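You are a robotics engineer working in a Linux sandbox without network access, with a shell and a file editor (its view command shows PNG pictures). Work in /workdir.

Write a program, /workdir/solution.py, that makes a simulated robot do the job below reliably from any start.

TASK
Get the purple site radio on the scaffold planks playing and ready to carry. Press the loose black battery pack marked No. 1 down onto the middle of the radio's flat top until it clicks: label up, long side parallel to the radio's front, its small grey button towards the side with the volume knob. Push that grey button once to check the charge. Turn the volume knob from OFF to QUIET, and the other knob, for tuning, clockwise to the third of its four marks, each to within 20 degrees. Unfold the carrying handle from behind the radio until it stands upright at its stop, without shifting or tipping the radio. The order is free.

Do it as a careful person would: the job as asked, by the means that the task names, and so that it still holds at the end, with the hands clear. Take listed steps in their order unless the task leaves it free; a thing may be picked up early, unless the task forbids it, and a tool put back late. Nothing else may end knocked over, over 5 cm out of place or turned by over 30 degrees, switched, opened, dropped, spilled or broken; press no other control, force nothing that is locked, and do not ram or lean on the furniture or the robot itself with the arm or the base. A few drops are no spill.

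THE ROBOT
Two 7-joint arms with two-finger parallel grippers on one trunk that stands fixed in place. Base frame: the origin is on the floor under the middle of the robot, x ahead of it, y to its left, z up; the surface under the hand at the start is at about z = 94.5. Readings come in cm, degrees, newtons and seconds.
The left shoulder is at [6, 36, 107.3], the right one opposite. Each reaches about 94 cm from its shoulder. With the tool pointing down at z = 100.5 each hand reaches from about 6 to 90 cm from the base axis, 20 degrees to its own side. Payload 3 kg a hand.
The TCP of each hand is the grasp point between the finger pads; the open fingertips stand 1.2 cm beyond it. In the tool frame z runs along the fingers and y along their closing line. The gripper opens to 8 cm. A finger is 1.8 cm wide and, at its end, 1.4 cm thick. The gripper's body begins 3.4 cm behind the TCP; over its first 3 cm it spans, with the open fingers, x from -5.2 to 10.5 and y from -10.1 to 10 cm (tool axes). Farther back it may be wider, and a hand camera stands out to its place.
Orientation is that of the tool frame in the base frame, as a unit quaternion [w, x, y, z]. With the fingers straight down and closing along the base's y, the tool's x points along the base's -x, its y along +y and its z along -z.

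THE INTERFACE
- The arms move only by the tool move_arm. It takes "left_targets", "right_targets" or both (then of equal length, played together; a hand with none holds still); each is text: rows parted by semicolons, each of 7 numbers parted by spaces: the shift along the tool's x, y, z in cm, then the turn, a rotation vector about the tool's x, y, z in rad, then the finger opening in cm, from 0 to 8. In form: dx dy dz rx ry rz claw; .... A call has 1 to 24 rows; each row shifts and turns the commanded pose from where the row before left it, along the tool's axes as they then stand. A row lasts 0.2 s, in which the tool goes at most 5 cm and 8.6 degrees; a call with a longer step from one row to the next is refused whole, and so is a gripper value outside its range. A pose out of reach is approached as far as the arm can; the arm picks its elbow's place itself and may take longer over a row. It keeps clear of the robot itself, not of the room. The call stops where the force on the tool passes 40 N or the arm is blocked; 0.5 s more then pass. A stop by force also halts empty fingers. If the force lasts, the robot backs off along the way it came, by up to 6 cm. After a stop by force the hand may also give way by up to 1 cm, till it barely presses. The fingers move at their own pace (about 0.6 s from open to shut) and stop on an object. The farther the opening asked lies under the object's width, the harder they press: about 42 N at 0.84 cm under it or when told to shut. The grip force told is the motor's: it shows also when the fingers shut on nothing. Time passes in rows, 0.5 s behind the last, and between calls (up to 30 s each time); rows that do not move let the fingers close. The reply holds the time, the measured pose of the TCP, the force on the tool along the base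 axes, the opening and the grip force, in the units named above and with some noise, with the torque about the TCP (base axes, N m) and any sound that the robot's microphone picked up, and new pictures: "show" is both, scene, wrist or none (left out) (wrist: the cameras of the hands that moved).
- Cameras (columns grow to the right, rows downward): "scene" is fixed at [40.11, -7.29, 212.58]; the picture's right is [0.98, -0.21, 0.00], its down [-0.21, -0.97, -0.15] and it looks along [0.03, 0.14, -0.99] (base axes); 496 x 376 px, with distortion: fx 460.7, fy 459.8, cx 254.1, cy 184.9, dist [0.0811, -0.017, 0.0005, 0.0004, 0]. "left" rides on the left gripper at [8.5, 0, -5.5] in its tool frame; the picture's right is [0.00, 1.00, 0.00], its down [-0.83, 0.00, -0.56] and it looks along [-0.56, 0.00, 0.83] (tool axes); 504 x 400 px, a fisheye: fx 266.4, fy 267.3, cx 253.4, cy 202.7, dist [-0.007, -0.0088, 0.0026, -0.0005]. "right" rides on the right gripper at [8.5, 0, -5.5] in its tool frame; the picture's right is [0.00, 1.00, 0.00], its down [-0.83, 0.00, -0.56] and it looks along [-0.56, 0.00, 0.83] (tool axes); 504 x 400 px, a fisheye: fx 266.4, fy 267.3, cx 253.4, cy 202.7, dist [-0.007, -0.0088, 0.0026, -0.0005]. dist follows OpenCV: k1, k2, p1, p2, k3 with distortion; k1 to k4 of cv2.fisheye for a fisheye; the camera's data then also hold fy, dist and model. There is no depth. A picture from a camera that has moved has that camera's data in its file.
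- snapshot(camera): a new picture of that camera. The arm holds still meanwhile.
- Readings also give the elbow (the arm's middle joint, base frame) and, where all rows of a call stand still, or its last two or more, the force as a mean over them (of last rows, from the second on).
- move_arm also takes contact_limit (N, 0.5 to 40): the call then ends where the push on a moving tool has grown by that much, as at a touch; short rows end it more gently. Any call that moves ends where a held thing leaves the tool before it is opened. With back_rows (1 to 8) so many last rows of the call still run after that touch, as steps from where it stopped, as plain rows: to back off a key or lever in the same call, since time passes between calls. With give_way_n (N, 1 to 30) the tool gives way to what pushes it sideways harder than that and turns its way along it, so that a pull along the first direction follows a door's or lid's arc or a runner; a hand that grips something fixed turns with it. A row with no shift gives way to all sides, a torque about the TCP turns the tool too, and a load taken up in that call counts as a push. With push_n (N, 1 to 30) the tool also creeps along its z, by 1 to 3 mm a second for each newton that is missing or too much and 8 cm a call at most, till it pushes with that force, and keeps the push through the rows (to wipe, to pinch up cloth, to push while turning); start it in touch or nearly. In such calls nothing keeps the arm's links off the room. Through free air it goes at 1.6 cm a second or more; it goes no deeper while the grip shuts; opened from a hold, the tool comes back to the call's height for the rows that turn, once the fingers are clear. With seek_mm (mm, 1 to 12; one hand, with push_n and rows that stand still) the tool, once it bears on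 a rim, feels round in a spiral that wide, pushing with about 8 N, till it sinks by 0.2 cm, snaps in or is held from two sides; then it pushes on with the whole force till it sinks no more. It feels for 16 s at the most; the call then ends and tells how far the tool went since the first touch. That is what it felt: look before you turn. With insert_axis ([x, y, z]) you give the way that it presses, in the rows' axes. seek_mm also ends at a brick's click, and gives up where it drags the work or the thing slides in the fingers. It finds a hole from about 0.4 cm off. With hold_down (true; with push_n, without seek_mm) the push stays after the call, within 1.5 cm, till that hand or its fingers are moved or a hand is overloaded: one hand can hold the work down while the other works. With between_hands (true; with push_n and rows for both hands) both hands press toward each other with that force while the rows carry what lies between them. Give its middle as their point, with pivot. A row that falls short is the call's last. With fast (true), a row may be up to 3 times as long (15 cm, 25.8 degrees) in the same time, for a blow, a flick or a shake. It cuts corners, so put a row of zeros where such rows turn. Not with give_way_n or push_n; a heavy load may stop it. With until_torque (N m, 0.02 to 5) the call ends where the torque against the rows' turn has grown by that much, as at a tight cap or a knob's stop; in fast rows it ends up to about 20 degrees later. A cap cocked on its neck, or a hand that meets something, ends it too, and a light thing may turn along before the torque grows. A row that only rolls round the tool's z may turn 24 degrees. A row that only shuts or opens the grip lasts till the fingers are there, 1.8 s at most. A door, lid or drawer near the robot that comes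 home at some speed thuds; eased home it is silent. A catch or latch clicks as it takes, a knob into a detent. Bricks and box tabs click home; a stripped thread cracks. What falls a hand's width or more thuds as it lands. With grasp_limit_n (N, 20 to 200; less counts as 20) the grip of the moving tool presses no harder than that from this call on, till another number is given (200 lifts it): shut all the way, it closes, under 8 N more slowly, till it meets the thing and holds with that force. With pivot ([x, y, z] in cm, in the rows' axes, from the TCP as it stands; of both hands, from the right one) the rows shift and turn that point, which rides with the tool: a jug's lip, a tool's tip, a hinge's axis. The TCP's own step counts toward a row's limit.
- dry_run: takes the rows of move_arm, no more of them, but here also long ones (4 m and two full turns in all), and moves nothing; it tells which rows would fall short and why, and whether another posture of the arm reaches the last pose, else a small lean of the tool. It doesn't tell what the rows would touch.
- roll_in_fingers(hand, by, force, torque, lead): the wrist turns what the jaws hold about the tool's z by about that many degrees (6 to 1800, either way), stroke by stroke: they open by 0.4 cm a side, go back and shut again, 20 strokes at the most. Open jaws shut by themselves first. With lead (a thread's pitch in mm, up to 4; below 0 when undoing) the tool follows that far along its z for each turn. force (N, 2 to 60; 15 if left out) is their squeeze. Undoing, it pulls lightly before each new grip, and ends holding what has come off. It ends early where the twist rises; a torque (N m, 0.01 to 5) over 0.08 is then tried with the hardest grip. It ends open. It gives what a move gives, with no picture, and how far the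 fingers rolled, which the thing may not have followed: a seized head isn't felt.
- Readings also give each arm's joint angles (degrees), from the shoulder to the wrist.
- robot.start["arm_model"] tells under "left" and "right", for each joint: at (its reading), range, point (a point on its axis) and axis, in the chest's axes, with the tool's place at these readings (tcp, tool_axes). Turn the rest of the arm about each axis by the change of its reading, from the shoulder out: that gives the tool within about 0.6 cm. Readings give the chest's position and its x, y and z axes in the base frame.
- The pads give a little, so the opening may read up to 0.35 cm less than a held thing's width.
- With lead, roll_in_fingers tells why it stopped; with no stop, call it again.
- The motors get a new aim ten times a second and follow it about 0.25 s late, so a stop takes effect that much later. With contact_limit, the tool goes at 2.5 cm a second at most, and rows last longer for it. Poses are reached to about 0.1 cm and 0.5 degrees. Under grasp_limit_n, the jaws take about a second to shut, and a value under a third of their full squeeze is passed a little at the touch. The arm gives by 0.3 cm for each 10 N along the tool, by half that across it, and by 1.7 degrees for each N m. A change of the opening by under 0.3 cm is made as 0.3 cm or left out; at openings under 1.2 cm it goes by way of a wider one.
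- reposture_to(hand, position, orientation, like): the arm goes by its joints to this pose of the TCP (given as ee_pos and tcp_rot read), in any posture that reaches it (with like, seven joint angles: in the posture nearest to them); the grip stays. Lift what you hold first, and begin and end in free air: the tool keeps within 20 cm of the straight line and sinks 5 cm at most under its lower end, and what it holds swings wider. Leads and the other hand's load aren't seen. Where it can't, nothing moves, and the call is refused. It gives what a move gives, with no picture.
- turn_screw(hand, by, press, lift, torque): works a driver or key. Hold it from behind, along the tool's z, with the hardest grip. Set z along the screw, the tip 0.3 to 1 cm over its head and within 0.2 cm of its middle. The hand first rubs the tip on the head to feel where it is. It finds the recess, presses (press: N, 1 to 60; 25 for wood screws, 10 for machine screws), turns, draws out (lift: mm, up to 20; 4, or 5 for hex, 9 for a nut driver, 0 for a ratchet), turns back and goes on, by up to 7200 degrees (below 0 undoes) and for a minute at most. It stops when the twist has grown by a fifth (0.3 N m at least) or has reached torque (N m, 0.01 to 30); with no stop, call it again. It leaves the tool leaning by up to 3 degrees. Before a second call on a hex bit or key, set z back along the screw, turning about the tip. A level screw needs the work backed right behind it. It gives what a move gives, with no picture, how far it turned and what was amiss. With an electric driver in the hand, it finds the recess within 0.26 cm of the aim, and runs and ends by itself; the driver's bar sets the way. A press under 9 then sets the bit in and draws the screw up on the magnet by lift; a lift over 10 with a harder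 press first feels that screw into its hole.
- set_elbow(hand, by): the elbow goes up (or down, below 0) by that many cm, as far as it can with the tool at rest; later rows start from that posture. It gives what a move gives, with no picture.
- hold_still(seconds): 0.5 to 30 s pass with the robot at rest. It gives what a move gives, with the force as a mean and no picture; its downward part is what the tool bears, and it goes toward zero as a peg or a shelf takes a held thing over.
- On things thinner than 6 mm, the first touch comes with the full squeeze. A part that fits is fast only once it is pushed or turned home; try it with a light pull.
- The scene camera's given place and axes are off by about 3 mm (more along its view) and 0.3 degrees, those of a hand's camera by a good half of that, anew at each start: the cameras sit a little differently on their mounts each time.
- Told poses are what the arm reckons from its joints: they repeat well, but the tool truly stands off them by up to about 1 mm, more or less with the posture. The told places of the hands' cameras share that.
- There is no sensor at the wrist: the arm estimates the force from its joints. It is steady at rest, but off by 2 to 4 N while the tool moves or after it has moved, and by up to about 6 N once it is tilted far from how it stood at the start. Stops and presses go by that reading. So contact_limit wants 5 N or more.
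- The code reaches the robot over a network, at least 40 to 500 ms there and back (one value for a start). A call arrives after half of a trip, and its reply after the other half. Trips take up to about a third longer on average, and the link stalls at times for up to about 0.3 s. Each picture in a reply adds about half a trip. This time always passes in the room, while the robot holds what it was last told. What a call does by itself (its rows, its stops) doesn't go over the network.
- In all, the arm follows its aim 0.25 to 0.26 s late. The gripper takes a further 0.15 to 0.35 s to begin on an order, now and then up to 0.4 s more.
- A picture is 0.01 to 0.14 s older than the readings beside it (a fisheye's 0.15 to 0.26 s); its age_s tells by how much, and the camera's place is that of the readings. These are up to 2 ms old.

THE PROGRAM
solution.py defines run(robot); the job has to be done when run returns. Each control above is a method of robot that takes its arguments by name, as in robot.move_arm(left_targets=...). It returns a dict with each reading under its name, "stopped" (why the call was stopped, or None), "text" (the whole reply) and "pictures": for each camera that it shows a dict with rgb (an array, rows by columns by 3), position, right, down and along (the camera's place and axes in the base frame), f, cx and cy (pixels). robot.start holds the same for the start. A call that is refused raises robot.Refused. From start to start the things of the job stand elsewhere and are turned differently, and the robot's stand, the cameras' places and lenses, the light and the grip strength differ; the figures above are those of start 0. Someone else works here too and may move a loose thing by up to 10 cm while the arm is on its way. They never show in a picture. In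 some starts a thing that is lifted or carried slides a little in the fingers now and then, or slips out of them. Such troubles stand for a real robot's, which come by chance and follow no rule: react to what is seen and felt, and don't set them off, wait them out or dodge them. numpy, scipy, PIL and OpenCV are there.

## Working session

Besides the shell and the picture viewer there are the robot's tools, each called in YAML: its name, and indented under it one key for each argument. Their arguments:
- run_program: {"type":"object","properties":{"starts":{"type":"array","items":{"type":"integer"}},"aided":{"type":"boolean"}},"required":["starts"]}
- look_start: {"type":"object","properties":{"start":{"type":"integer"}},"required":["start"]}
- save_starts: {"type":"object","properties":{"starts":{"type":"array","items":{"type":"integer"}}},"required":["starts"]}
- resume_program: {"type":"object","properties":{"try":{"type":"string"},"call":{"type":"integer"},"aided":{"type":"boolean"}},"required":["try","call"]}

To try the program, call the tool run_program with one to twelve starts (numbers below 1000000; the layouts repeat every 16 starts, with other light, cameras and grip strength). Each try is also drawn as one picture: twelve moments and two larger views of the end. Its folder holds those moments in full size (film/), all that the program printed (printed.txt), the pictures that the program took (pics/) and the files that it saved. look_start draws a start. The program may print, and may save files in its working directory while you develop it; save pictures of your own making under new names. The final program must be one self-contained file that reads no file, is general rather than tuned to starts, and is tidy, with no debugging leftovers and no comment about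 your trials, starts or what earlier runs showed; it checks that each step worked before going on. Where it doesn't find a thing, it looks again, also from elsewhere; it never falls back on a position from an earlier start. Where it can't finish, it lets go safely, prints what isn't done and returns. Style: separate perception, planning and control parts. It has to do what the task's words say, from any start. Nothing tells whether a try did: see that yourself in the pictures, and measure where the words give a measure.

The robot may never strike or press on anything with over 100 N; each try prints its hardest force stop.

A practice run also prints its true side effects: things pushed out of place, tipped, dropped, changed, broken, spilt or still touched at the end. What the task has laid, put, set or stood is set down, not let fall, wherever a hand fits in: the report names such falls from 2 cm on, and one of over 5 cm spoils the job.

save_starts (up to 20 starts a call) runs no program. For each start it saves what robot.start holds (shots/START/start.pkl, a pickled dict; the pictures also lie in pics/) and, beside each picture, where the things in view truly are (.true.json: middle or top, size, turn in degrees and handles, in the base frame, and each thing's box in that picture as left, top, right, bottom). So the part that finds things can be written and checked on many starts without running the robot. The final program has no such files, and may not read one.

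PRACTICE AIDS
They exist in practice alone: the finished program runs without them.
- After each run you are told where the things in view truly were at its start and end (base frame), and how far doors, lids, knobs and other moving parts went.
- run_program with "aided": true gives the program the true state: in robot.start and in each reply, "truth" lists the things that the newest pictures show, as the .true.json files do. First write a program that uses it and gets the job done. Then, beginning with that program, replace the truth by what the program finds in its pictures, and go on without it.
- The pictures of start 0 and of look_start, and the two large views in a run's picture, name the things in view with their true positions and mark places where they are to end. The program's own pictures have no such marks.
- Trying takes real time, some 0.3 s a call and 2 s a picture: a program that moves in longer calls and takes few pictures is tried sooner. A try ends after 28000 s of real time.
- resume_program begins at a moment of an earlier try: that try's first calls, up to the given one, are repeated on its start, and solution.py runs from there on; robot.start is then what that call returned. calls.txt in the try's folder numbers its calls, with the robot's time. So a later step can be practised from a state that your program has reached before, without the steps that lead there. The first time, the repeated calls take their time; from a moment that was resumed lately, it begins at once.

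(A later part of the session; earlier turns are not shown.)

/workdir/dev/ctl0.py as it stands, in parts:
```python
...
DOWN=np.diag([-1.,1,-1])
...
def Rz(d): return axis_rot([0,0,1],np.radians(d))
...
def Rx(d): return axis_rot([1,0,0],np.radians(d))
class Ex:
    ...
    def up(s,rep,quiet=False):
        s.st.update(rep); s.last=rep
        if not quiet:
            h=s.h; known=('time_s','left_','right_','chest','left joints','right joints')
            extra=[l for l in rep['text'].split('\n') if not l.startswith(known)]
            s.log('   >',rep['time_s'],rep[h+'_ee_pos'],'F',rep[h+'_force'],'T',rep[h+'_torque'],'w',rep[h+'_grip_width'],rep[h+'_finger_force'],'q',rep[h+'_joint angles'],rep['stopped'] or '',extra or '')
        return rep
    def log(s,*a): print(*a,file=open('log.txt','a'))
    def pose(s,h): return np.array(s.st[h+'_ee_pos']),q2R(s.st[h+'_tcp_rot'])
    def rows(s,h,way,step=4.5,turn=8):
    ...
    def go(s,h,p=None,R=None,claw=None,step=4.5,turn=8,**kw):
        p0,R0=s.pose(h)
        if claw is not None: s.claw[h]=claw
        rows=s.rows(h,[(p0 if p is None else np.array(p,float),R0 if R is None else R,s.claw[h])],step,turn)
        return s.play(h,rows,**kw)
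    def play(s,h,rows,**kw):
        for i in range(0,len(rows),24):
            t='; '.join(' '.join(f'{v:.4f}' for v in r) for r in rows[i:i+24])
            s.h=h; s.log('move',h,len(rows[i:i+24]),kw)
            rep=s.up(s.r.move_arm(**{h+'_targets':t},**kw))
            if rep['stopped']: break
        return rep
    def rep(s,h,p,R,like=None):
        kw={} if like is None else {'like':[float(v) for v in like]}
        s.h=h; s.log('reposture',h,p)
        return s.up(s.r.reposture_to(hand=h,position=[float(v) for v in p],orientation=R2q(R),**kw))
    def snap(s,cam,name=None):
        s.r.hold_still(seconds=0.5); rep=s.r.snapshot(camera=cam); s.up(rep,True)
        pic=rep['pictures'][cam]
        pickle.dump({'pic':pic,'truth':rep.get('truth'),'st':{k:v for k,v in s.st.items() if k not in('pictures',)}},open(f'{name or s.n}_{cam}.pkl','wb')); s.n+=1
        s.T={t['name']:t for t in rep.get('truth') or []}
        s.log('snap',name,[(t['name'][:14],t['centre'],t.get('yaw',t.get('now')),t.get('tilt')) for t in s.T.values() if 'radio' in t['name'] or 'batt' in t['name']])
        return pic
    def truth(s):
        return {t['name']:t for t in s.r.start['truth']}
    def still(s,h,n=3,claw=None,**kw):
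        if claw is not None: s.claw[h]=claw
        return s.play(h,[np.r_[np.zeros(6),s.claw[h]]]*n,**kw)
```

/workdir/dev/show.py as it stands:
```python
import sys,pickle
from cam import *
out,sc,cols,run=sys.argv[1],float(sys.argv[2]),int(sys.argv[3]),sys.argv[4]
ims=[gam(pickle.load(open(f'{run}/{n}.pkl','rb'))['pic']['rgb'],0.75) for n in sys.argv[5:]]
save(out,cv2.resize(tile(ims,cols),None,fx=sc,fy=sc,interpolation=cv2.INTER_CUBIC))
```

View /tmp/a.png

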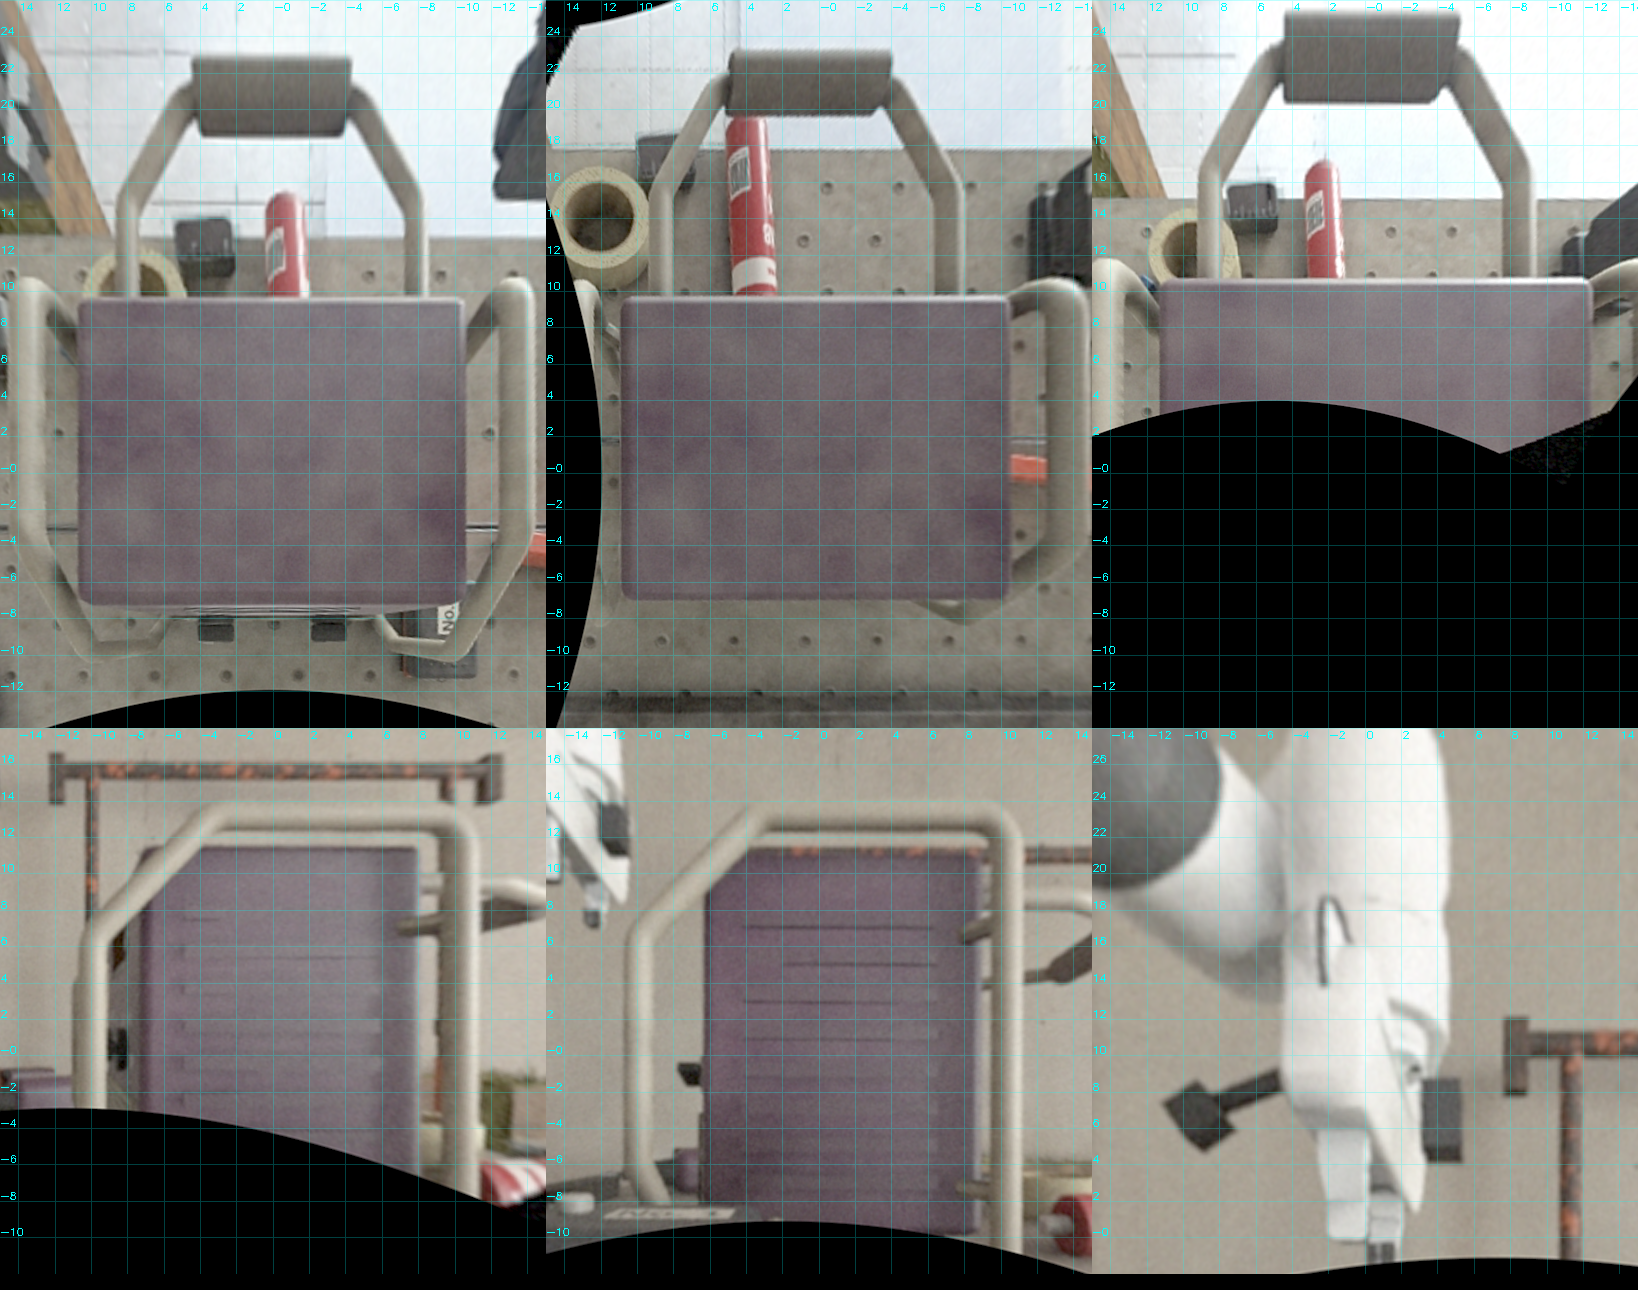

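```bash
cd /workdir/dev && python3 - <<'EOF'
s=open('ctl0.py').read()
s=s.replace("[(t['name'][:14],t['centre'],t.get('yaw',t.get('now')),t.get('tilt')) for t in s.T.values() if 'radio' in t['name'] or 'batt' in t['name']]","' '.join(f\"{t['name'].split()[-2][:4]}{t['name'].split()[-1][:4]}:{t['centre'] if 'yaw' in t else ''}{t.get('yaw',t.get('now'))}/{t.get('tilt','')}\" for t in s.T.values() if 'radio' in t['name'] or 'batt' in t['name'])")
s=s.replace("rep['stopped'] or '',extra or ''","(rep['stopped'] or '')[:90],[e[:200] for e in extra if not e.startswith('stopped')] or ''")
s=s.replace("s.log('move',h,len(rows[i:i+24]),kw)","s.cmd=f'{h[0]} {len(rows[i:i+24])} {kw or str()}'").replace("s.log('reposture',h,p)","s.cmd='repost'").replace("s.log('   >',","s.log(s.cmd,'>',").replace("'q',rep[h+'_joint angles']","'q',[round(v) for v in rep[h+'_joint angles']]")
s+='''    def rel(s,h,d,**kw):
        p,R=s.pose(h); return s.go(h,p+np.array(d),R,**kw)
'''
open('ctl0.py','w').write(s)
EOF
cat > e3.py <<'EOF'
def run(robot):
    E=Ex(robot)
    T=E.truth(); c=np.array(T['site radio']['centre']); b=np.array([48,-8,100.3])
    E.go('left',[25,40,140],DOWN)
    E.go('right',[48,-20,125],Rz(90)@DOWN)
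    G=Rx(15)@Rz(90)@DOWN
    E.go('right',[48,-12,110],G,claw=6.6); E.snap('right','drag0')
    E.go('right',[48,-7.5,103],G)
    E.go('right',[48,-7.5,100],G,step=0.4,contact_limit=6)
    E.rel('right',[0,0,-0.5]); E.still('right')
    E.rel('right',[0,-3,0],step=0.5); E.snap('right','drag1')
    E.rel('right',[0,-3.5,0],step=0.5); E.snap('right','drag2')
    E.rel('right',[0,0,8]); E.snap('right','drag3')
    b=np.array(E.T['battery pack']['centre']); yaw=E.T['battery pack']['yaw']
    E.go('right',[b[0],b[1],128]); E.go('right',[b[0],b[1],128],Rz(yaw)@DOWN,claw=8)
    E.snap('right','bat0')
    E.go('right',[b[0],b[1],110]); E.snap('right','bat1')
    E.go('right',[b[0],b[1],103]); E.snap('right','bat2')
    E.go('right',[b[0],b[1],98.6],step=0.5,contact_limit=8); E.snap('right','bat3')
    E.still('right',1,claw=0); E.still('right'); E.snap('right','bat4')
    E.rel('right',[0,0,4],step=1); E.snap('right','bat5')
    E.go('right',[b[0],b[1],128],step=3); E.snap('right','bat6')
    E.go('right',[c[0]-4,c[1]-6,128],DOWN,step=3); E.snap('right','bat7')
    E.go('right',[c[0]-4,c[1]-6,123],DOWN,step=0.4,contact_limit=6); E.still('right'); E.snap('right','bat8')
    E.still('right',1,claw=8); E.rel('right',[0,0,4.5],step=1); E.snap('right','bat9')
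    E.go('right',[35,-25,135])
    b=np.array(E.T['battery pack']['centre']); yaw=E.T['battery pack']['yaw']
    E.go('left',[b[0],b[1],138],Rz(yaw)@DOWN); E.snap('left','seat0')
    E.go('left',[b[0],b[1],129]); E.snap('left','seat1')
    E.go('left',[b[0],b[1],b[2]+1.2],step=0.5,contact_limit=8)
    E.still('left',1,claw=0); E.rel('left',[0,0,2],step=1); E.snap('left','seat2')
    E.go('left',[c[0]+1.2,c[1],b[2]+3.2],Rz(-90)@DOWN,step=2); E.snap('left','seat3')
    E.rel('left',[0,0,-3],step=0.3,contact_limit=6); E.still('left'); E.snap('left','seat4')
    for k in range(5):
        E.rel('left',[0,0,-0.2]); E.still('left')
    E.snap('left','seat5')
    E.rel('left',[0,0,0.8])
    E.still('left',1,claw=8); E.rel('left',[0,0,10],step=2); E.snap('left','seat6')
EOF
cat kin.py ctl0.py e3.py > ../solution.py
```

```text
(no output)
```

run_program:
  starts: [5]
  aided: true

```text
start 5: the program ran to its end; ended at 96 s after 88 calls; force stops 0; side effects: none; picture: runs/004_start5/film.png
truly, at the start (base frame, cm): site radio middle [56.6, 11.3, 108.3], turned -90.0 degrees; battery gauge button middle [46.0, -8.0, 100.7], slid to -0.0 (shut 0.0, open 0.3); radio volume knob middle [48.5, 16.3, 108.0], turned to 0.0 degrees (shut 0.0, open 180.0); radio tuning knob middle [48.5, 6.3, 108.0], turned to 0.0 degrees (shut 0.0, open 210.0); radio carrying handle middle [76.2, 11.3, 118.8], turned to -0.0 degrees (shut 0.0, open 90.0)
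truly, at the end (base frame, cm): site radio middle [56.6, 11.3, 108.3], turned -90.0 degrees; battery gauge button middle [57.8, 13.3, 126.9], slid to -0.0 (shut 0.0, open 0.3); radio volume knob middle [48.5, 16.3, 108.0], turned to 0.0 degrees (shut 0.0, open 180.0); radio tuning knob middle [48.5, 6.3, 108.0], turned to 0.0 degrees (shut 0.0, open 210.0); radio carrying handle middle [76.2, 11.3, 118.8], turned to -0.0 degrees (shut 0.0, open 90.0); battery pack middle [57.8, 11.3, 123.6], turned -90.0 degrees
truly, parts that move: battery gauge button slides from 0 (shut) to 3 (open) mm: -0 at the start, -0 to -0 on the way, -0 at the end; radio volume knob turns from 0 (shut) to 180 (open) degrees: 0 at the start, 0 to 0 on the way, 0 at the end; radio tuning knob turns from 0 (shut) to 210 (open) degrees: 0 at the start, 0 to 0 on the way, 0 at the end; radio carrying handle turns from 0 (shut) to 90 (open) degrees: -0 at the start, -0 to -0 on the way, -0 at the end; screw gun bit turns from 0 (shut) to 360 (open) degrees: -0.2 at the start, -0.2 to -0.2 on the way, -0.2 at the end; laser pendulum switch turns from 0 (shut) to 60 (open) degrees: -0 at the start, -0 to -0 on the way, -0 at the end
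```

```bash
cd /workdir; cat $(ls -d runs/* | tail -1)/log.txt | sed 's/ T \[[^]]*\]//; s/radiovolu[^ ]* //; s/volu[^ ]* tuni[^ ]* carr[^ ]*//' | cut -c1-230
```

```text
l 6  > 1.8 [24.96, 40.03, 139.95] F [-1.1, -1.1, 0.7] w 8.0 0.0 q [12, -50, -8, 109, -7, 121, 3]  
r 12  > 4.8 [47.98, -20.01, 125.0] F [-0.5, -1.5, 1.5] w 8.0 0.1 q [40, -20, -15, 113, -5, 87, -65]  
r 4  > 6.1 [48.04, -11.97, 110.05] F [1.5, -1.1, 0.6] w 6.6 0.1 q [45, -16, -18, 133, 10, 56, -68]  
snap drag0 siteradi:[56.6, 11.3, 108.3]-90.0/0 gaugbutt:-0.0/  battpack:[48.0, -8.0, 97.4]0.0/0
r 2  > 8.4 [48.03, -7.41, 103.0] F [0.7, -1.3, 0.7] w 6.6 0.0 q [48, -8, -16, 136, 15, 45, -69]  
r 8 {'contact_limit': 6} > 10.2 [48.01, -7.54, 101.69] F [1.5, -1.6, 1.4] w 6.6 0.1 q [48, -7, -17, 137, 17, 42, -70] stopped in row 6 (right hand): the force on the tool changed by as much as was asked; the  
r 1  > 10.9 [48.01, -7.54, 101.69] F [0.6, -1.4, 10.4] w 6.6 0.3 q [48, -7, -17, 137, 17, 42, -70]  
r 3  > 12.1 [48.02, -7.55, 101.69] F [-0.5, -2.7, 11.5] w 6.6 0.3 q [48, -7, -17, 137, 17, 42, -70]  
r 7  > 14.1 [48.04, -10.34, 101.7] F [1.1, 4.3, 11.2] w 6.6 0.2 q [46, -9, -18, 139, 16, 43, -73]  
snap drag1 siteradi:[56.6, 11.3, 108.3]-90.0/0 gaugbutt:-0.0/  battpack:[47.9, -9.7, 97.4]6.0/0
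r 7  > 17.2 [48.04, -13.82, 101.7] F [1.1, 2.7, 9.7] w 6.58 0.1 q [44, -12, -20, 142, 15, 44, -76]  
snap drag2 siteradi:[56.6, 11.3, 108.3]-90.0/0 gaugbutt:-0.0/  battpack:[47.9, -12.7, 97.4]9.0/0
r 2  > 19.3 [47.97, -13.95, 109.2] F [2.0, -1.6, -1.1] w 6.6 0.0 q [42, -18, -18, 136, 10, 55, -70]  
snap drag3 siteradi:[56.6, 11.3, 108.3]-90.0/0 gaugbutt:-0.0/  battpack:[47.9, -12.7, 97.4]9.0/0
r 5  > 22.1 [47.91, -12.6, 128.0] F [1.5, -1.9, 0.4] w 6.6 0.1 q [42, -19, -15, 110, 9, 81, -63]  
r 11  > 24.9 [47.89, -12.75, 127.92] F [-2.3, -0.5, 1.8] w 8.0 0.0 q [30, -13, -1, 103, 0, 90, 20]  
snap bat0 siteradi:[56.6, 11.3, 108.3]-90.0/0 gaugbutt:-0.0/  battpack:[47.9, -12.7, 97.4]9.0/0
r 4  > 27.4 [47.75, -12.8, 110.07] F [-0.1, -0.1, 0.6] w 8.0 0.0 q [32, -13, -3, 129, -1, 64, 20]  
snap bat1 siteradi:[56.6, 11.3, 108.3]-90.0/0 gaugbutt:-0.0/  battpack:[47.9, -12.7, 97.4]9.0/0
r 2  > 29.6 [47.93, -12.73, 102.95] F [0.3, -0.8, 0.4] w 8.0 0.1 q [32, -9, -3, 135, 0, 53, 20]  
snap bat2 siteradi:[56.6, 11.3, 108.3]-90.0/0 gaugbutt:-0.0/  battpack:[47.9, -12.7, 97.4]9.0/0
r 9 {'contact_limit': 8} > 33.1 [47.99, -12.71, 98.67] F [-0.1, -1.9, 2.5] w 8.0 0.0 q [32, -5, -3, 138, 0, 47, 20]  
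snap bat3 siteradi:[56.6, 11.3, 108.3]-90.0/0 gaugbutt:-0.0/  battpack:[47.9, -12.7, 97.4]9.0/0
r 1  > 36.0 [47.98, -12.71, 98.66] F [-1.2, -4.0, 2.3] w 7.2 38.1 q [32, -5, -3, 138, 0, 47, 20]  
r 3  > 37.1 [47.99, -12.71, 98.66] F [0.0, -1.8, 1.1] w 7.2 38.1 q [32, -5, -3, 138, 0, 47, 20]  
snap bat4 siteradi:[56.6, 11.3, 108.3]-90.0/0 gaugbutt:-0.0/  battpack:[47.9, -12.7, 97.4]9.0/0
r 4  > 39.7 [47.96, -12.72, 102.63] F [0.6, -0.8, -5.8] w 7.2 37.5 q [32, -9, -2, 136, 0, 53, 20]  
snap bat5 siteradi:[56.6, 11.3, 108.3]-90.0/0 gaugbutt:-0.0/  battpack:[47.9, -12.7, 101.4]9.0/0
r 9  > 43.2 [48.01, -12.49, 128.04] F [0.5, -1.9, -7.0] w 7.2 37.8 q [30, -13, -1, 102, 0, 91, 20]  
snap bat6 siteradi:[56.6, 11.3, 108.3]-90.0/0 gaugbutt:-0.0/  battpack:[47.9, -12.5, 126.8]9.0/0
r 7  > 46.4 [52.67, 5.31, 127.88] F [0.1, -2.0, -5.5] w 7.2 37.3 q [36, 16, 7, 67, -2, 98, 43]  
snap bat7 siteradi:[56.6, 11.3, 108.3]-90.0/0 gaugbutt:-0.0/  battpack:[52.5, 5.3, 126.6]0.0/0
r 13 {'contact_limit': 6} > 50.3 [52.55, 5.23, 124.88] F [1.4, -1.7, -4.4] w 7.2 37.9 q [36, 13, 7, 75, -2, 92, 43] stopped in row 11 (right hand): the force on the tool changed by as much as was asked; the 
r 3  > 51.4 [52.53, 5.24, 124.88] F [1.1, -1.8, -4.2] w 7.2 37.8 q [36, 13, 7, 75, -2, 92, 43]  
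snap bat8 siteradi:[56.6, 11.3, 108.3]-90.0/0 gaugbutt:-0.0/  battpack:[52.4, 5.3, 123.6]0.0/0
r 1  > 53.8 [52.53, 5.23, 124.89] F [1.0, -0.9, 1.6] w 8.0 0.1 q [36, 13, 7, 76, -2, 91, 42]  
r 5  > 55.4 [52.53, 5.24, 129.32] F [0.0, -1.9, 0.1] w 8.0 0.0 q [36, 17, 7, 64, -2, 100, 43]  
snap bat9 siteradi:[56.4, 11.3, 108.3]-90.0/1 gaugbutt:-0.0/  battpack:[51.9, 5.3, 123.5]0.0/1
r 8  > 58.7 [35.04, -25.02, 134.99] F [1.9, -0.4, -1.3] w 8.0 0.2 q [28, -38, -4, 112, -2, 105, 24]  
l 10  > 61.3 [51.77, 5.31, 138.0] F [-1.9, 0.8, 1.3] w 8.0 0.0 q [19, 10, 18, 58, -4, 112, 36]  
snap seat0 siteradi:[56.4, 11.3, 108.3]-90.0/1 gaugbutt:-0.0/  battpack:[51.9, 5.3, 123.5]0.0/1
l 3  > 63.6 [51.87, 5.36, 129.09] F [-1.3, -2.4, -0.1] w 8.0 0.1 q [17, 1, 17, 85, 0, 94, 34]  
snap seat1 siteradi:[56.4, 11.3, 108.3]-90.0/1 gaugbutt:-0.0/  battpack:[51.9, 5.3, 123.5]0.0/1
l 9 {'contact_limit': 8} > 67.1 [51.95, 5.21, 124.64] F [-1.4, -0.6, 0.7] w 8.0 0.0 q [17, -1, 17, 94, 0, 87, 34]  
l 1  > 68.6 [51.95, 5.24, 124.65] F [-2.3, 0.9, 1.2] w 7.2 37.9 q [17, -1, 17, 94, 0, 87, 34]  
l 2  > 69.6 [51.95, 5.25, 126.55] F [-1.6, -0.7, -6.5] w 7.2 38.4 q [17, 0, 17, 90, 0, 90, 34]  
snap seat2 siteradi:[56.6, 11.3, 108.3]-90.0/0 gaugbutt:-0.0/  battpack:[51.9, 5.2, 125.5]0.0/1
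l 12  > 73.7 [57.83, 11.26, 126.77] F [-1.4, 0.2, -6.2] w 7.2 38.2 q [12, 4, 14, 85, -1, 91, -64]  
snap seat3 siteradi:[56.6, 11.3, 108.3]-90.0/0 gaugbutt:-0.0/  battpack:[57.8, 11.3, 125.6]-90.0/1
l 10 {'contact_limit': 6} > 77.3 [57.84, 11.26, 124.78] F [-0.9, -0.6, -5.0] w 7.2 37.9 q [12, 3, 14, 88, -1, 88, -64] stopped in row 9 (left hand): the force on the tool changed by as much as was asked; the c 
l 3  > 78.5 [57.84, 11.27, 124.79] F [-1.1, -0.6, -5.4] w 7.2 37.8 q [12, 3, 14, 88, -1, 88, -64]  
snap seat4 siteradi:[56.6, 11.3, 108.3]-90.0/0 gaugbutt:-0.0/  battpack:[57.8, 11.3, 123.6]-90.0/0
l 1  > 80.6 [57.84, 11.27, 124.75] F [0.3, -0.4, -3.1] w 7.2 38.2 q [12, 3, 14, 88, -1, 88, -64]  
l 3  > 81.8 [57.84, 11.27, 124.75] F [-0.3, -0.5, -0.7] w 7.2 37.7 q [12, 3, 14, 88, -1, 88, -64]  
l 1  > 82.5 [57.84, 11.27, 124.75] F [1.2, -2.0, 1.7] w 7.2 37.8 q [12, 3, 14, 89, -1, 88, -64]  
l 3  > 83.7 [57.82, 11.26, 124.72] F [-0.6, 0.9, 5.3] w 7.2 37.7 q [12, 3, 14, 89, -1, 88, -64]  
l 1  > 84.5 [57.77, 11.27, 124.7] F [-1.1, -1.3, 5.9] w 7.2 38.0 q [12, 3, 14, 89, -1, 88, -64]  
l 3  > 85.7 [57.77, 11.27, 124.7] F [-1.1, -1.3, 5.9] w 7.2 37.8 q [12, 3, 14, 89, -1, 88, -64]  
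l 1  > 86.5 [57.79, 11.27, 124.7] F [-0.8, -0.2, 9.9] w 7.2 37.8 q [12, 3, 14, 89, -1, 88, -64]  
l 3  > 87.7 [57.79, 11.27, 124.7] F [-0.8, -0.1, 9.7] w 7.2 38.1 q [12, 3, 14, 89, -1, 88, -64]  
l 1  > 88.4 [57.74, 11.28, 124.69] F [-1.1, 0.1, 13.7] w 7.2 38.3 q [12, 3, 14, 89, -1, 88, -64]  
l 3  > 89.6 [57.75, 11.28, 124.69] F [-1.3, 0.3, 13.5] w 7.2 37.6 q [12, 3, 14, 89, -1, 88, -64]  
snap seat5 siteradi:[56.6, 11.3, 108.3]-90.0/0 gaugbutt:-0.0/  battpack:[57.7, 11.3, 123.6]-90.0/0
l 1  > 91.5 [57.8, 11.27, 124.71] F [-0.9, -0.6, -3.3] w 7.2 38.2 q [12, 3, 14, 89, -1, 88, -64]  
l 1  > 93.1 [57.81, 11.28, 124.72] F [-1.6, -0.4, 0.0] w 8.0 0.1 q [12, 3, 14, 89, -1, 88, -64]  
l 5  > 94.7 [57.78, 11.34, 134.55] F [-1.3, -0.3, -0.7] w 8.0 0.1 q [13, 11, 15, 64, -3, 106, -63]  
snap seat6 siteradi:[56.6, 11.3, 108.3]-90.0/0 gaugbutt:-0.0/  battpack:[57.8, 11.3, 123.6]-90.0/0
```

```bash
cd /workdir/dev && cat > e4.py <<'EOF'
def run(robot):
    E=Ex(robot)
    c=np.array([56.6,11.3,0]); R=Rz(-90)@DOWN
    E.go('left',[57.8,11.3,131],R,claw=0); E.still('left',1)
    E.go('left',[57.8,11.3,126],R,step=0.4,contact_limit=6); 
    for k in range(7):
        r=E.rel('left',[0,0,-0.2]); 
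        if 'click' in r['text']: E.log(r['text'].split('\n')[-3:],list(r)); break
    E.snap('left','p0')
    E.rel('left',[0,0,5]); E.snap('left','p1')
    E.go('left',[57.8,13.3,130],R); E.snap('left','b0')
    E.go('left',[57.8,13.3,127],R,step=0.2,contact_limit=5); E.snap('left','b1')
    for k in range(3):
        E.rel('left',[0,0,-0.2]); E.snap('left',f'b{k+2}')
    E.rel('left',[0,0,5]); E.snap('left','b6')
    E.rel('left',[0,0,5]); E.snap('left','b7')
    E.go('left',[51,11.3,136],DOWN)
    for x in [-6]:
        E.go('left',[c[0]+x,11.3,124],DOWN)
        E.go('left',[c[0]+x,11.3,121],DOWN,step=0.3,contact_limit=5); E.snap('left','t0')
        for k in range(3):
            E.rel('left',[0,0,-0.2]); E.snap('left','t1')
        E.rel('left',[0,0,5]); E.snap('left','t2')
EOF
cat kin.py ctl0.py e4.py > ../solution.py
```

```text
(no output)
```

resume_program:
  try: "004_start5"
  call: 88
  aided: true

```text
start 5: the program ran to its end; ended at 142 s after 53 calls; force stops 0; side effects: none; picture: runs/005_start5/film.png
truly, at the start (base frame, cm): site radio middle [56.6, 11.3, 108.3], turned -90.0 degrees; battery gauge button middle [46.0, -8.0, 100.7], slid to -0.0 (shut 0.0, open 0.3); radio volume knob middle [48.5, 16.3, 108.0], turned to 0.0 degrees (shut 0.0, open 180.0); radio tuning knob middle [48.5, 6.3, 108.0], turned to 0.0 degrees (shut 0.0, open 210.0); radio carrying handle middle [76.2, 11.3, 118.8], turned to -0.0 degrees (shut 0.0, open 90.0)
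truly, at the end (base frame, cm): site radio middle [56.6, 11.3, 108.3], turned -90.0 degrees; battery gauge button middle [57.9, 13.3, 126.9], slid to -0.0 (shut 0.0, open 0.3); radio volume knob middle [48.5, 16.3, 108.0], turned to 0.0 degrees (shut 0.0, open 180.0); radio tuning knob middle [48.5, 6.3, 108.0], turned to 0.0 degrees (shut 0.0, open 210.0); radio carrying handle middle [76.2, 11.3, 118.8], turned to -0.0 degrees (shut 0.0, open 90.0); battery pack middle [57.9, 11.3, 123.6], turned -90.0 degrees
truly, parts that move: battery gauge button slides from 0 (shut) to 3 (open) mm: -0 at the start, -0 to 3 on the way, -0 at the end; radio volume knob turns from 0 (shut) to 180 (open) degrees: 0 at the start, 0 to 0 on the way, 0 at the end; radio tuning knob turns from 0 (shut) to 210 (open) degrees: 0 at the start, 0 to 0 on the way, 0 at the end; radio carrying handle turns from 0 (shut) to 90 (open) degrees: -0 at the start, -0 to -0 on the way, -0 at the end; screw gun bit turns from 0 (shut) to 360 (open) degrees: -0.2 at the start, -0.2 to -0.2 on the way, -0.2 at the end; laser pendulum switch turns from 0 (shut) to 60 (open) degrees: -0 at the start, -0 to -0 on the way, -0 at the end
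```

```bash
cd /workdir; cat > dev/lg.sh <<'EOF'
cat $(ls -d /workdir/runs/* | tail -1)/log.txt | sed 's/ T \[[^]]*\]//; s/volu[^ ]* tuni[^ ]* carr[^ ]*//; s/ q \[[^]]*\]//; s/the force on the tool changed by.*was asked; th.../CONTACT/' | cut -c1-330
EOF
bash dev/lg.sh
```

```text
l 1  > 97.2 [57.83, 11.23, 131.03] F [-0.5, -0.4, -0.4] w 0.0 29.7  
l 1  > 98.0 [57.84, 11.23, 131.02] F [-0.4, -0.5, -0.4] w 0.0 29.5  
l 13 {'contact_limit': 6} > 100.7 [57.82, 11.34, 127.81] F [-1.9, -1.0, 0.6] w 0.0 29.5 stopped in row 11 (left hand): CONTACT
l 1  > 101.5 [57.82, 11.34, 127.81] F [-0.9, -1.1, 3.8] w 0.0 29.0  
l 1  > 102.2 [57.79, 11.34, 127.81] F [-1.0, -0.9, 7.3] w 0.0 29.7  
l 1  > 103.0 [57.73, 11.3, 127.82] F [-1.3, -0.4, 11.4] w 0.0 29.4  
l 1  > 103.8 [57.77, 11.3, 127.82] F [-1.7, 0.1, 14.8] w 0.0 29.0  
l 1  > 104.5 [57.7, 11.31, 127.82] F [-1.0, 0.2, 18.1] w 0.0 29.7  
l 1  > 105.3 [57.72, 11.31, 127.82] F [-1.2, -1.0, 21.8] w 0.0 29.5  
l 1  > 106.1 [57.72, 11.31, 127.82] F [-1.3, 1.0, 25.5] w 0.0 29.1  
snap p0 siteradi:[56.6, 11.3, 108.3]-90.0/0 gaugbutt:-0.0/  battpack:[57.7, 11.3, 123.6]-90.0/0
l 2  > 108.2 [57.84, 11.31, 131.35] F [-1.7, -0.9, -0.1] w 0.0 29.1  
snap p1 siteradi:[56.6, 11.3, 108.3]-90.0/0 gaugbutt:-0.0/  battpack:[57.8, 11.3, 123.6]-90.0/0
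l 1  > 110.2 [57.77, 13.34, 130.04] F [-1.3, -1.0, -0.2] w 0.0 29.4  
snap b0 siteradi:[56.6, 11.3, 108.3]-90.0/0 gaugbutt:-0.0/  battpack:[57.8, 11.3, 123.6]-90.0/0
l 16 {'contact_limit': 5} > 114.5 [57.85, 13.33, 128.39] F [-0.2, -0.5, 2.4] w 0.0 29.5 stopped in row 13 (left hand): CONTACT['heard: click']
snap b1 siteradi:[56.6, 11.3, 108.3]-90.0/0 gaugbutt:0.18/  battpack:[57.8, 11.3, 123.6]-90.0/0
l 1  > 116.4 [57.85, 13.32, 128.28] F [0.7, -0.6, 3.7] w 0.0 29.4  
snap b2 siteradi:[56.6, 11.3, 108.3]-90.0/0 gaugbutt:0.29/  battpack:[57.8, 11.3, 123.6]-90.0/0
l 1  > 118.3 [57.83, 13.32, 128.27] F [0.7, -0.7, 7.5] w 0.0 29.3  
snap b3 siteradi:[56.6, 11.3, 108.3]-90.0/0 gaugbutt:0.3/  battpack:[57.8, 11.3, 123.6]-90.0/0
l 1  > 120.3 [57.73, 13.3, 128.27] F [0.0, -0.6, 11.5] w 0.0 29.9  
snap b4 siteradi:[56.6, 11.3, 108.3]-90.0/0 gaugbutt:0.3/  battpack:[57.7, 11.3, 123.6]-90.0/0
l 2  > 122.5 [57.84, 13.3, 132.73] F [-0.2, -0.8, -1.5] w 0.0 29.4  
snap b6 siteradi:[56.6, 11.3, 108.3]-90.0/0 gaugbutt:-0.0/  battpack:[57.8, 11.3, 123.6]-90.0/0
l 2  > 124.6 [57.83, 13.36, 137.73] F [0.0, -0.7, -0.2] w 0.0 29.5  
snap b7 siteradi:[56.6, 11.3, 108.3]-90.0/0 gaugbutt:-0.0/  battpack:[57.8, 11.3, 123.6]-90.0/0
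l 12  > 128.8 [51.07, 11.28, 135.97] F [-0.5, 0.0, -1.4] w 0.0 29.0  
l 3  > 130.0 [50.51, 11.3, 124.13] F [-1.2, 0.2, 0.3] w 0.0 30.0  
l 11 {'contact_limit': 5} > 132.4 [50.63, 11.28, 122.06] F [-2.6, 0.1, 0.4] w 0.0 29.6 stopped in row 9 (left hand): CONTACT 
snap t0 siteradi:[56.6, 11.3, 108.3]-90.0/0 gaugbutt:-0.0/  battpack:[57.9, 11.3, 123.6]-90.0/0
l 1  > 134.4 [50.65, 11.28, 122.05] F [-1.9, 0.0, 3.5] w 0.0 29.3  
snap t1 siteradi:[56.6, 11.3, 108.3]-90.0/0 gaugbutt:-0.0/  battpack:[57.8, 11.3, 123.6]-90.0/0
l 1  > 136.3 [50.7, 11.27, 122.01] F [-2.3, 0.9, 6.4] w 0.0 29.0  
snap t1 siteradi:[56.6, 11.3, 108.3]-90.0/0 gaugbutt:-0.0/  battpack:[57.8, 11.3, 123.6]-90.0/0
l 1  > 138.3 [50.62, 11.26, 122.0] F [-2.0, 2.6, 9.2] w 0.0 29.3  
snap t1 siteradi:[56.6, 11.3, 108.3]-90.0/0 gaugbutt:-0.0/  battpack:[57.8, 11.3, 123.6]-90.0/0
l 2  > 140.4 [50.73, 11.22, 126.44] F [-0.7, -0.4, -0.6] w 0.0 29.5  
snap t2 siteradi:[56.6, 11.3, 108.3]-90.0/0 gaugbutt:-0.0/  battpack:[57.9, 11.3, 123.6]-90.0/0
```

```bash
cd /workdir/dev && grep -c heard ../runs/004_start5/log.txt; cp ../runs/004_start5/{bat1_right,bat5_right,bat9_right,seat0_left,seat3_left}.pkl ../runs/005_start5/; python3 show.py /tmp/a.png 1.1 3 ../runs/005_start5 bat1_right bat5_right seat0_left seat3_left b6_left b7_left
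cat > e5.py <<'EOF'
def run(robot):
    E=Ex(robot)
    c=np.array([56.6,11.3,0]); R=Rz(-90)@DOWN
    E.go('left',[57.8,11.3,130],R,claw=8); E.still('left',1)
    E.go('left',[57.8,11.3,124.7],R,step=0.5,contact_limit=8); E.still('left',1,claw=0)
    for k in range(4):
        r=E.rel('left',[0,0,0.2]); E.still('left')
    E.snap('left','p0')
    E.go('left',[57.8,11.3,124.7],R,step=0.3)
    for k in range(8):
        r=E.rel('left',[0,0,-0.3]); E.still('left')
        if E.st['left_force'][2]>30: break
    E.snap('left','p1')
EOF
cat kin.py ctl0.py e5.py > ../solution.py
```

```text
0
```

View /tmp/a.png

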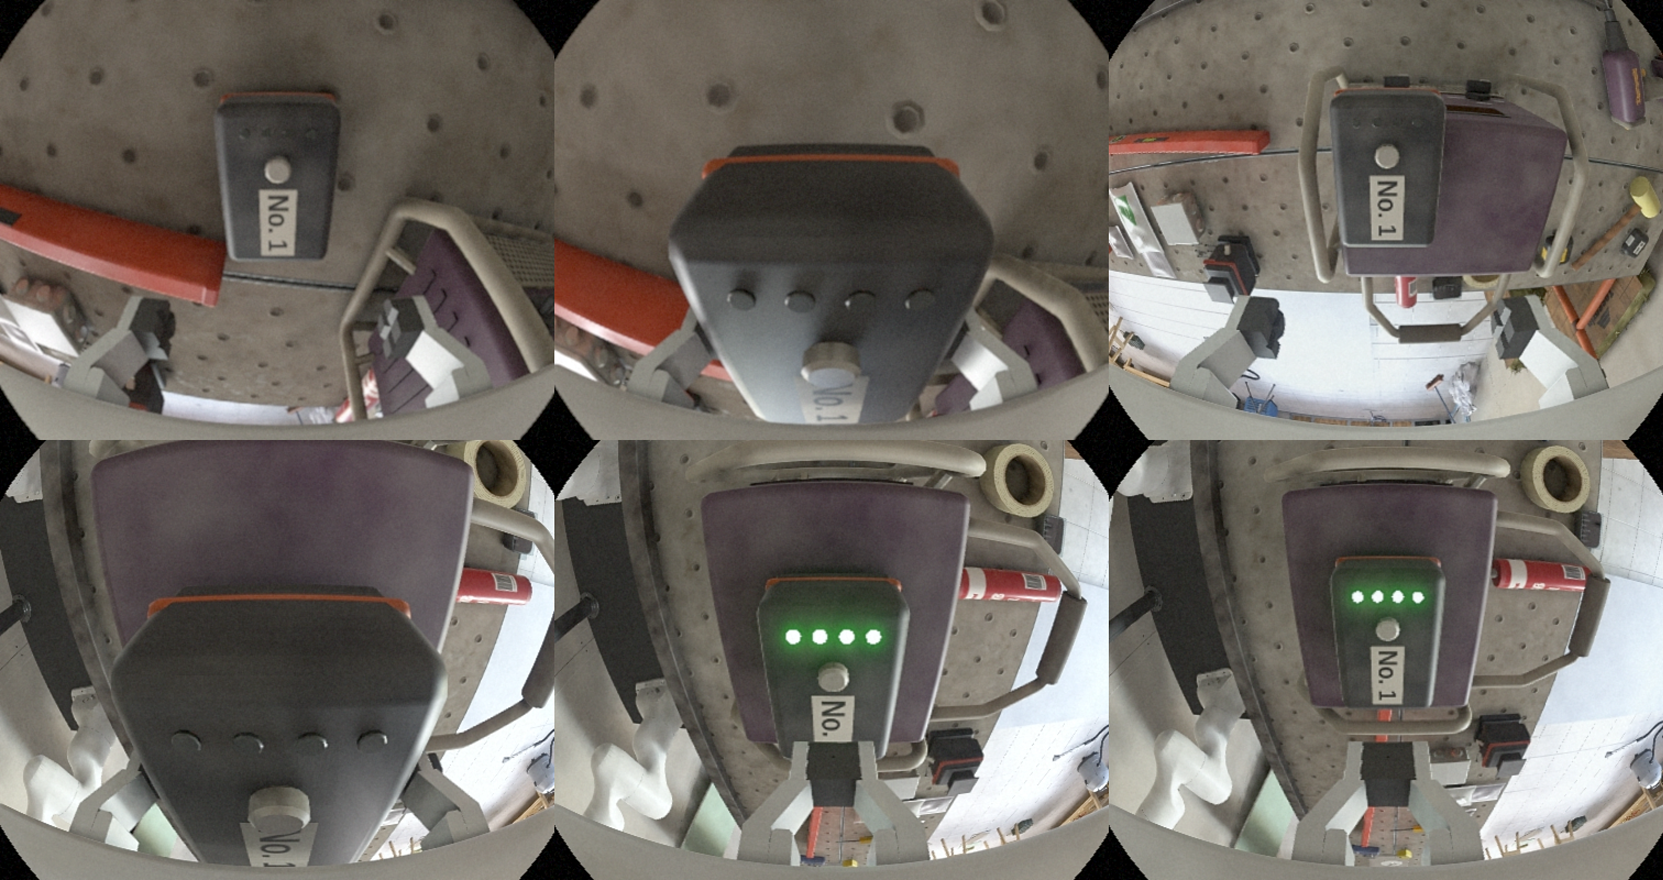

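resume_program:
  try: "004_start5"
  call: 88
  aided: true

```text
start 5: the program ran to its end; ended at 127 s after 31 calls; force stops 0; side effects: battery is still touched; picture: runs/006_start5/film.png
truly, at the start (base frame, cm): site radio middle [56.6, 11.3, 108.3], turned -90.0 degrees; battery gauge button middle [46.0, -8.0, 100.7], slid to -0.0 (shut 0.0, open 0.3); radio volume knob middle [48.5, 16.3, 108.0], turned to 0.0 degrees (shut 0.0, open 180.0); radio tuning knob middle [48.5, 6.3, 108.0], turned to 0.0 degrees (shut 0.0, open 210.0); radio carrying handle middle [76.2, 11.3, 118.8], turned to -0.0 degrees (shut 0.0, open 90.0)
truly, at the end (base frame, cm): site radio middle [56.5, 11.3, 108.3], turned -90.0 degrees; battery gauge button middle [57.6, 13.4, 126.9], slid to -0.0 (shut 0.0, open 0.3); radio volume knob middle [48.4, 16.3, 107.9], turned to 0.0 degrees (shut 0.0, open 180.0); radio tuning knob middle [48.4, 6.3, 107.9], turned to 0.0 degrees (shut 0.0, open 210.0); radio carrying handle middle [76.0, 11.3, 118.9], turned to -0.0 degrees (shut 0.0, open 90.0); battery pack middle [57.6, 11.4, 123.6], turned -90.0 degrees; adhesive cartridge middle [85.8, 9.2, 96.9], turned 93.0 degrees; masking tape roll middle [85.4, 26.8, 96.9], turned 0.0 degrees
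truly, parts that move: battery gauge button slides from 0 (shut) to 3 (open) mm: -0 at the start, -0 to -0 on the way, -0 at the end; radio volume knob turns from 0 (shut) to 180 (open) degrees: 0 at the start, 0 to 0 on the way, 0 at the end; radio tuning knob turns from 0 (shut) to 210 (open) degrees: 0 at the start, 0 to 0 on the way, 0 at the end; radio carrying handle turns from 0 (shut) to 90 (open) degrees: -0 at the start, -0 to -0 on the way, -0 at the end
```

```bash
cd /workdir; bash dev/lg.sh | grep -v '^l 1  .*[0-9]  $'
```

```text
l 2  > 96.9 [57.84, 11.28, 130.1] F [-0.3, -1.3, 0.5] w 8.0 0.0  
l 11 {'contact_limit': 8} > 100.4 [57.84, 11.23, 124.67] F [-0.7, -0.3, -0.4] w 8.0 0.1  
l 3  > 104.0 [57.88, 11.23, 124.68] F [-1.5, -0.5, -5.8] w 7.2 38.3  
l 3  > 106.0 [57.91, 11.22, 124.88] F [-0.5, 0.0, -6.6] w 7.2 38.1  
l 3  > 107.9 [57.82, 11.25, 125.08] F [-0.6, -0.5, -5.2] w 7.2 37.6  
l 3  > 109.9 [57.84, 11.23, 125.29] F [-0.6, -1.1, -6.0] w 7.2 37.4  
snap p0 siteradi:[56.6, 11.3, 108.3]-90.0/0 gaugbutt:-0.0/  battpack:[57.8, 11.3, 124.2]-90.0/0
l 2  > 112.0 [57.81, 11.32, 124.89] F [-1.3, 0.5, -6.0] w 7.2 37.6  
l 3  > 114.0 [57.81, 11.29, 124.67] F [-1.3, 0.7, -3.2] w 7.2 38.3  
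l 3  > 115.9 [57.83, 11.31, 124.66] F [0.1, 0.0, 4.1] w 7.2 37.7  
l 3  > 117.8 [57.8, 11.31, 124.66] F [-0.1, 0.0, 9.7] w 7.2 37.8  
l 3  > 119.8 [57.73, 11.31, 124.63] F [-0.1, -0.2, 15.5] w 7.2 37.9  
l 3  > 121.7 [57.74, 11.3, 124.63] F [-0.7, 0.7, 20.5] w 7.2 38.0  
l 3  > 123.7 [57.66, 11.3, 124.65] F [-0.4, -0.2, 24.9] w 7.2 37.6  
l 3  > 125.6 [57.65, 11.3, 124.65] F [-0.8, -1.3, 30.2] w 7.2 38.0  
snap p1 siteradi:[56.5, 11.3, 108.3]-90.0/0 gaugbutt:-0.0/  battpack:[57.6, 11.4, 123.6]-90.0/0
```

```bash
cd /workdir; python3 -c "
import cv2
a=cv2.imread('runs/005_start5/film.png'); print(a.shape); cv2.imwrite('/tmp/a.png',cv2.resize(a[600:],None,fx=1.3,fy=1.3))"; grep -h -A3 'seat' runs/004_start5/pics/*.json | head -3; ls runs/004_start5/pics | head -8; python3 - <<'EOF'
import pickle
d=pickle.load(open('/workdir/runs/004_start5/seat6_left.pkl','rb'))
print(d['truth'])
EOF
```

```text
(1000, 1280, 3)
000_left.json
000_left.png
000_right.json
000_right.png
000_scene.json
000_scene.png
006_right.json
006_right.png
[{'name': 'site radio', 'centre': [56.6, 11.3, 108.3], 'size': [27.2, 22.3, 28.0], 'yaw': -90.0, 'tilt': 0, 'foot_top_z': [94.3, 122.3]}, {'name': 'battery gauge button', 'centre': [57.8, 13.3, 126.9], 'moves': 'slides', 'axis': [0.0, 0.0, -1.0], 'now': -0.0, 'shut_open': [0.0, 0.3]}, {'name': 'radio volume knob', 'centre': [48.5, 16.3, 108.0], 'handles': [[47.7, 16.3, 108.0]], 'moves': 'turns', 'axis': [1.0, 0.0, 0.0], 'pivot': [49.5, 16.3, 108.0], 'now': 0.0, 'shut_open': [0.0, 180.0]}, {'name': 'radio tuning knob', 'centre': [48.5, 6.3, 108.0], 'handles': [[47.7, 6.3, 108.0]], 'moves': 'turns', 'axis': [1.0, 0.0, 0.0], 'pivot': [49.5, 6.3, 108.0], 'now': 0.0, 'shut_open': [0.0, 210.0]}, {'name': 'radio carrying handle', 'centre': [76.2, 11.3, 118.8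], 'handles': [[79.5, 11.3, 118.8]], 'moves': 'turns', 'axis': [0.0, -1.0, 0.0], 'pivot': [64.0, 11.3, 118.8], 'now': -0.0, 'shut_open': [0.0, 90.0]}, {'name': 'battery pack', 'centre': [57.8, 11.3, 123.6], 'size': [11.2, 7.2, 5.8], 'yaw': -90.0, 'tilt': 0, 'foot_top_z': [120.7, 126.5]}]
```

View /tmp/a.png

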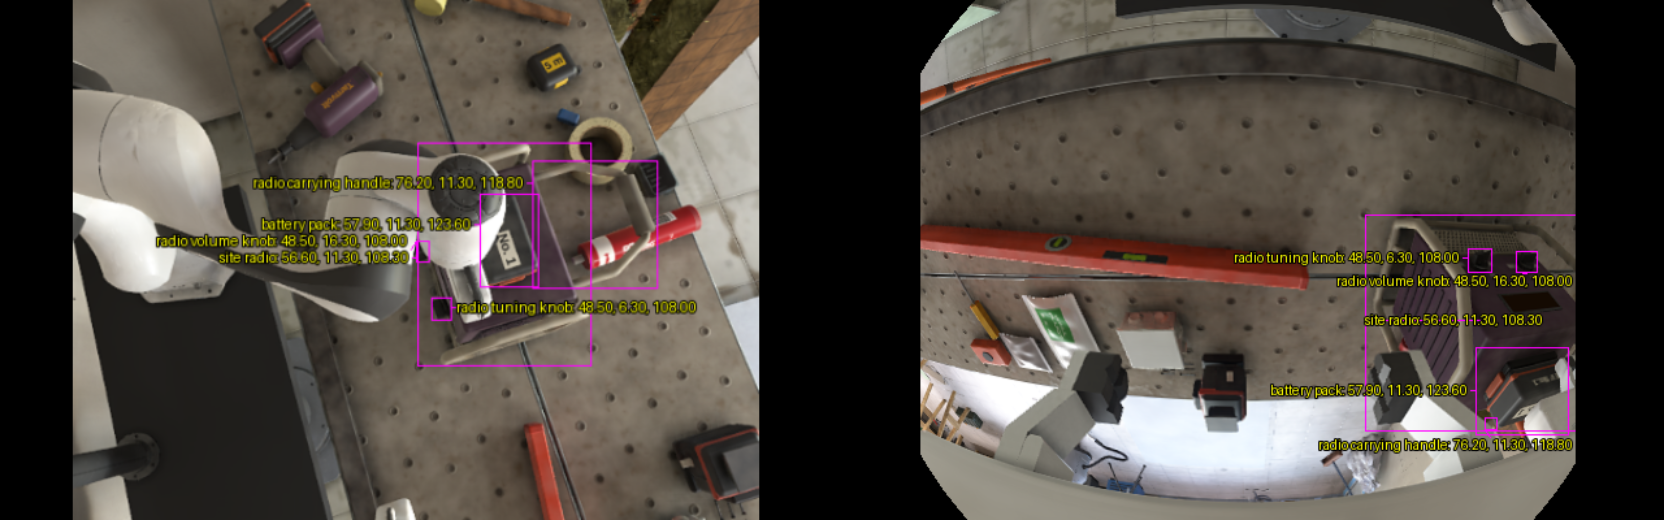

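```bash
cd /workdir/dev && cat > e5.py <<'EOF'
def run(robot):
    E=Ex(robot)
    c=np.array([56.6,11.3,0]); R=Rz(-90)@DOWN
    E.go('left',[57.8,11.3,130],R,claw=8); E.still('left',1)
    E.go('left',[57.8,11.3,124.7],R,step=0.5,contact_limit=8); E.still('left',1,claw=0)
    E.rel('left',[0,0,0.8])
    for dx in [0.7,0.2,-0.3,-0.8,-1.4,1.8,2.4]:
        E.go('left',[c[0]+dx,11.3,125.3],R,step=0.5)
        r=E.rel('left',[0,0,-2.3],step=0.2); E.snap('left','p')
        r2=E.rel('left',[0,0,2.0],step=0.3); E.still('left')
        if 'click' in r['text']: break
    E.snap('left','p1')
EOF
cat kin.py ctl0.py e5.py > ../solution.py
```

```text
(no output)
```

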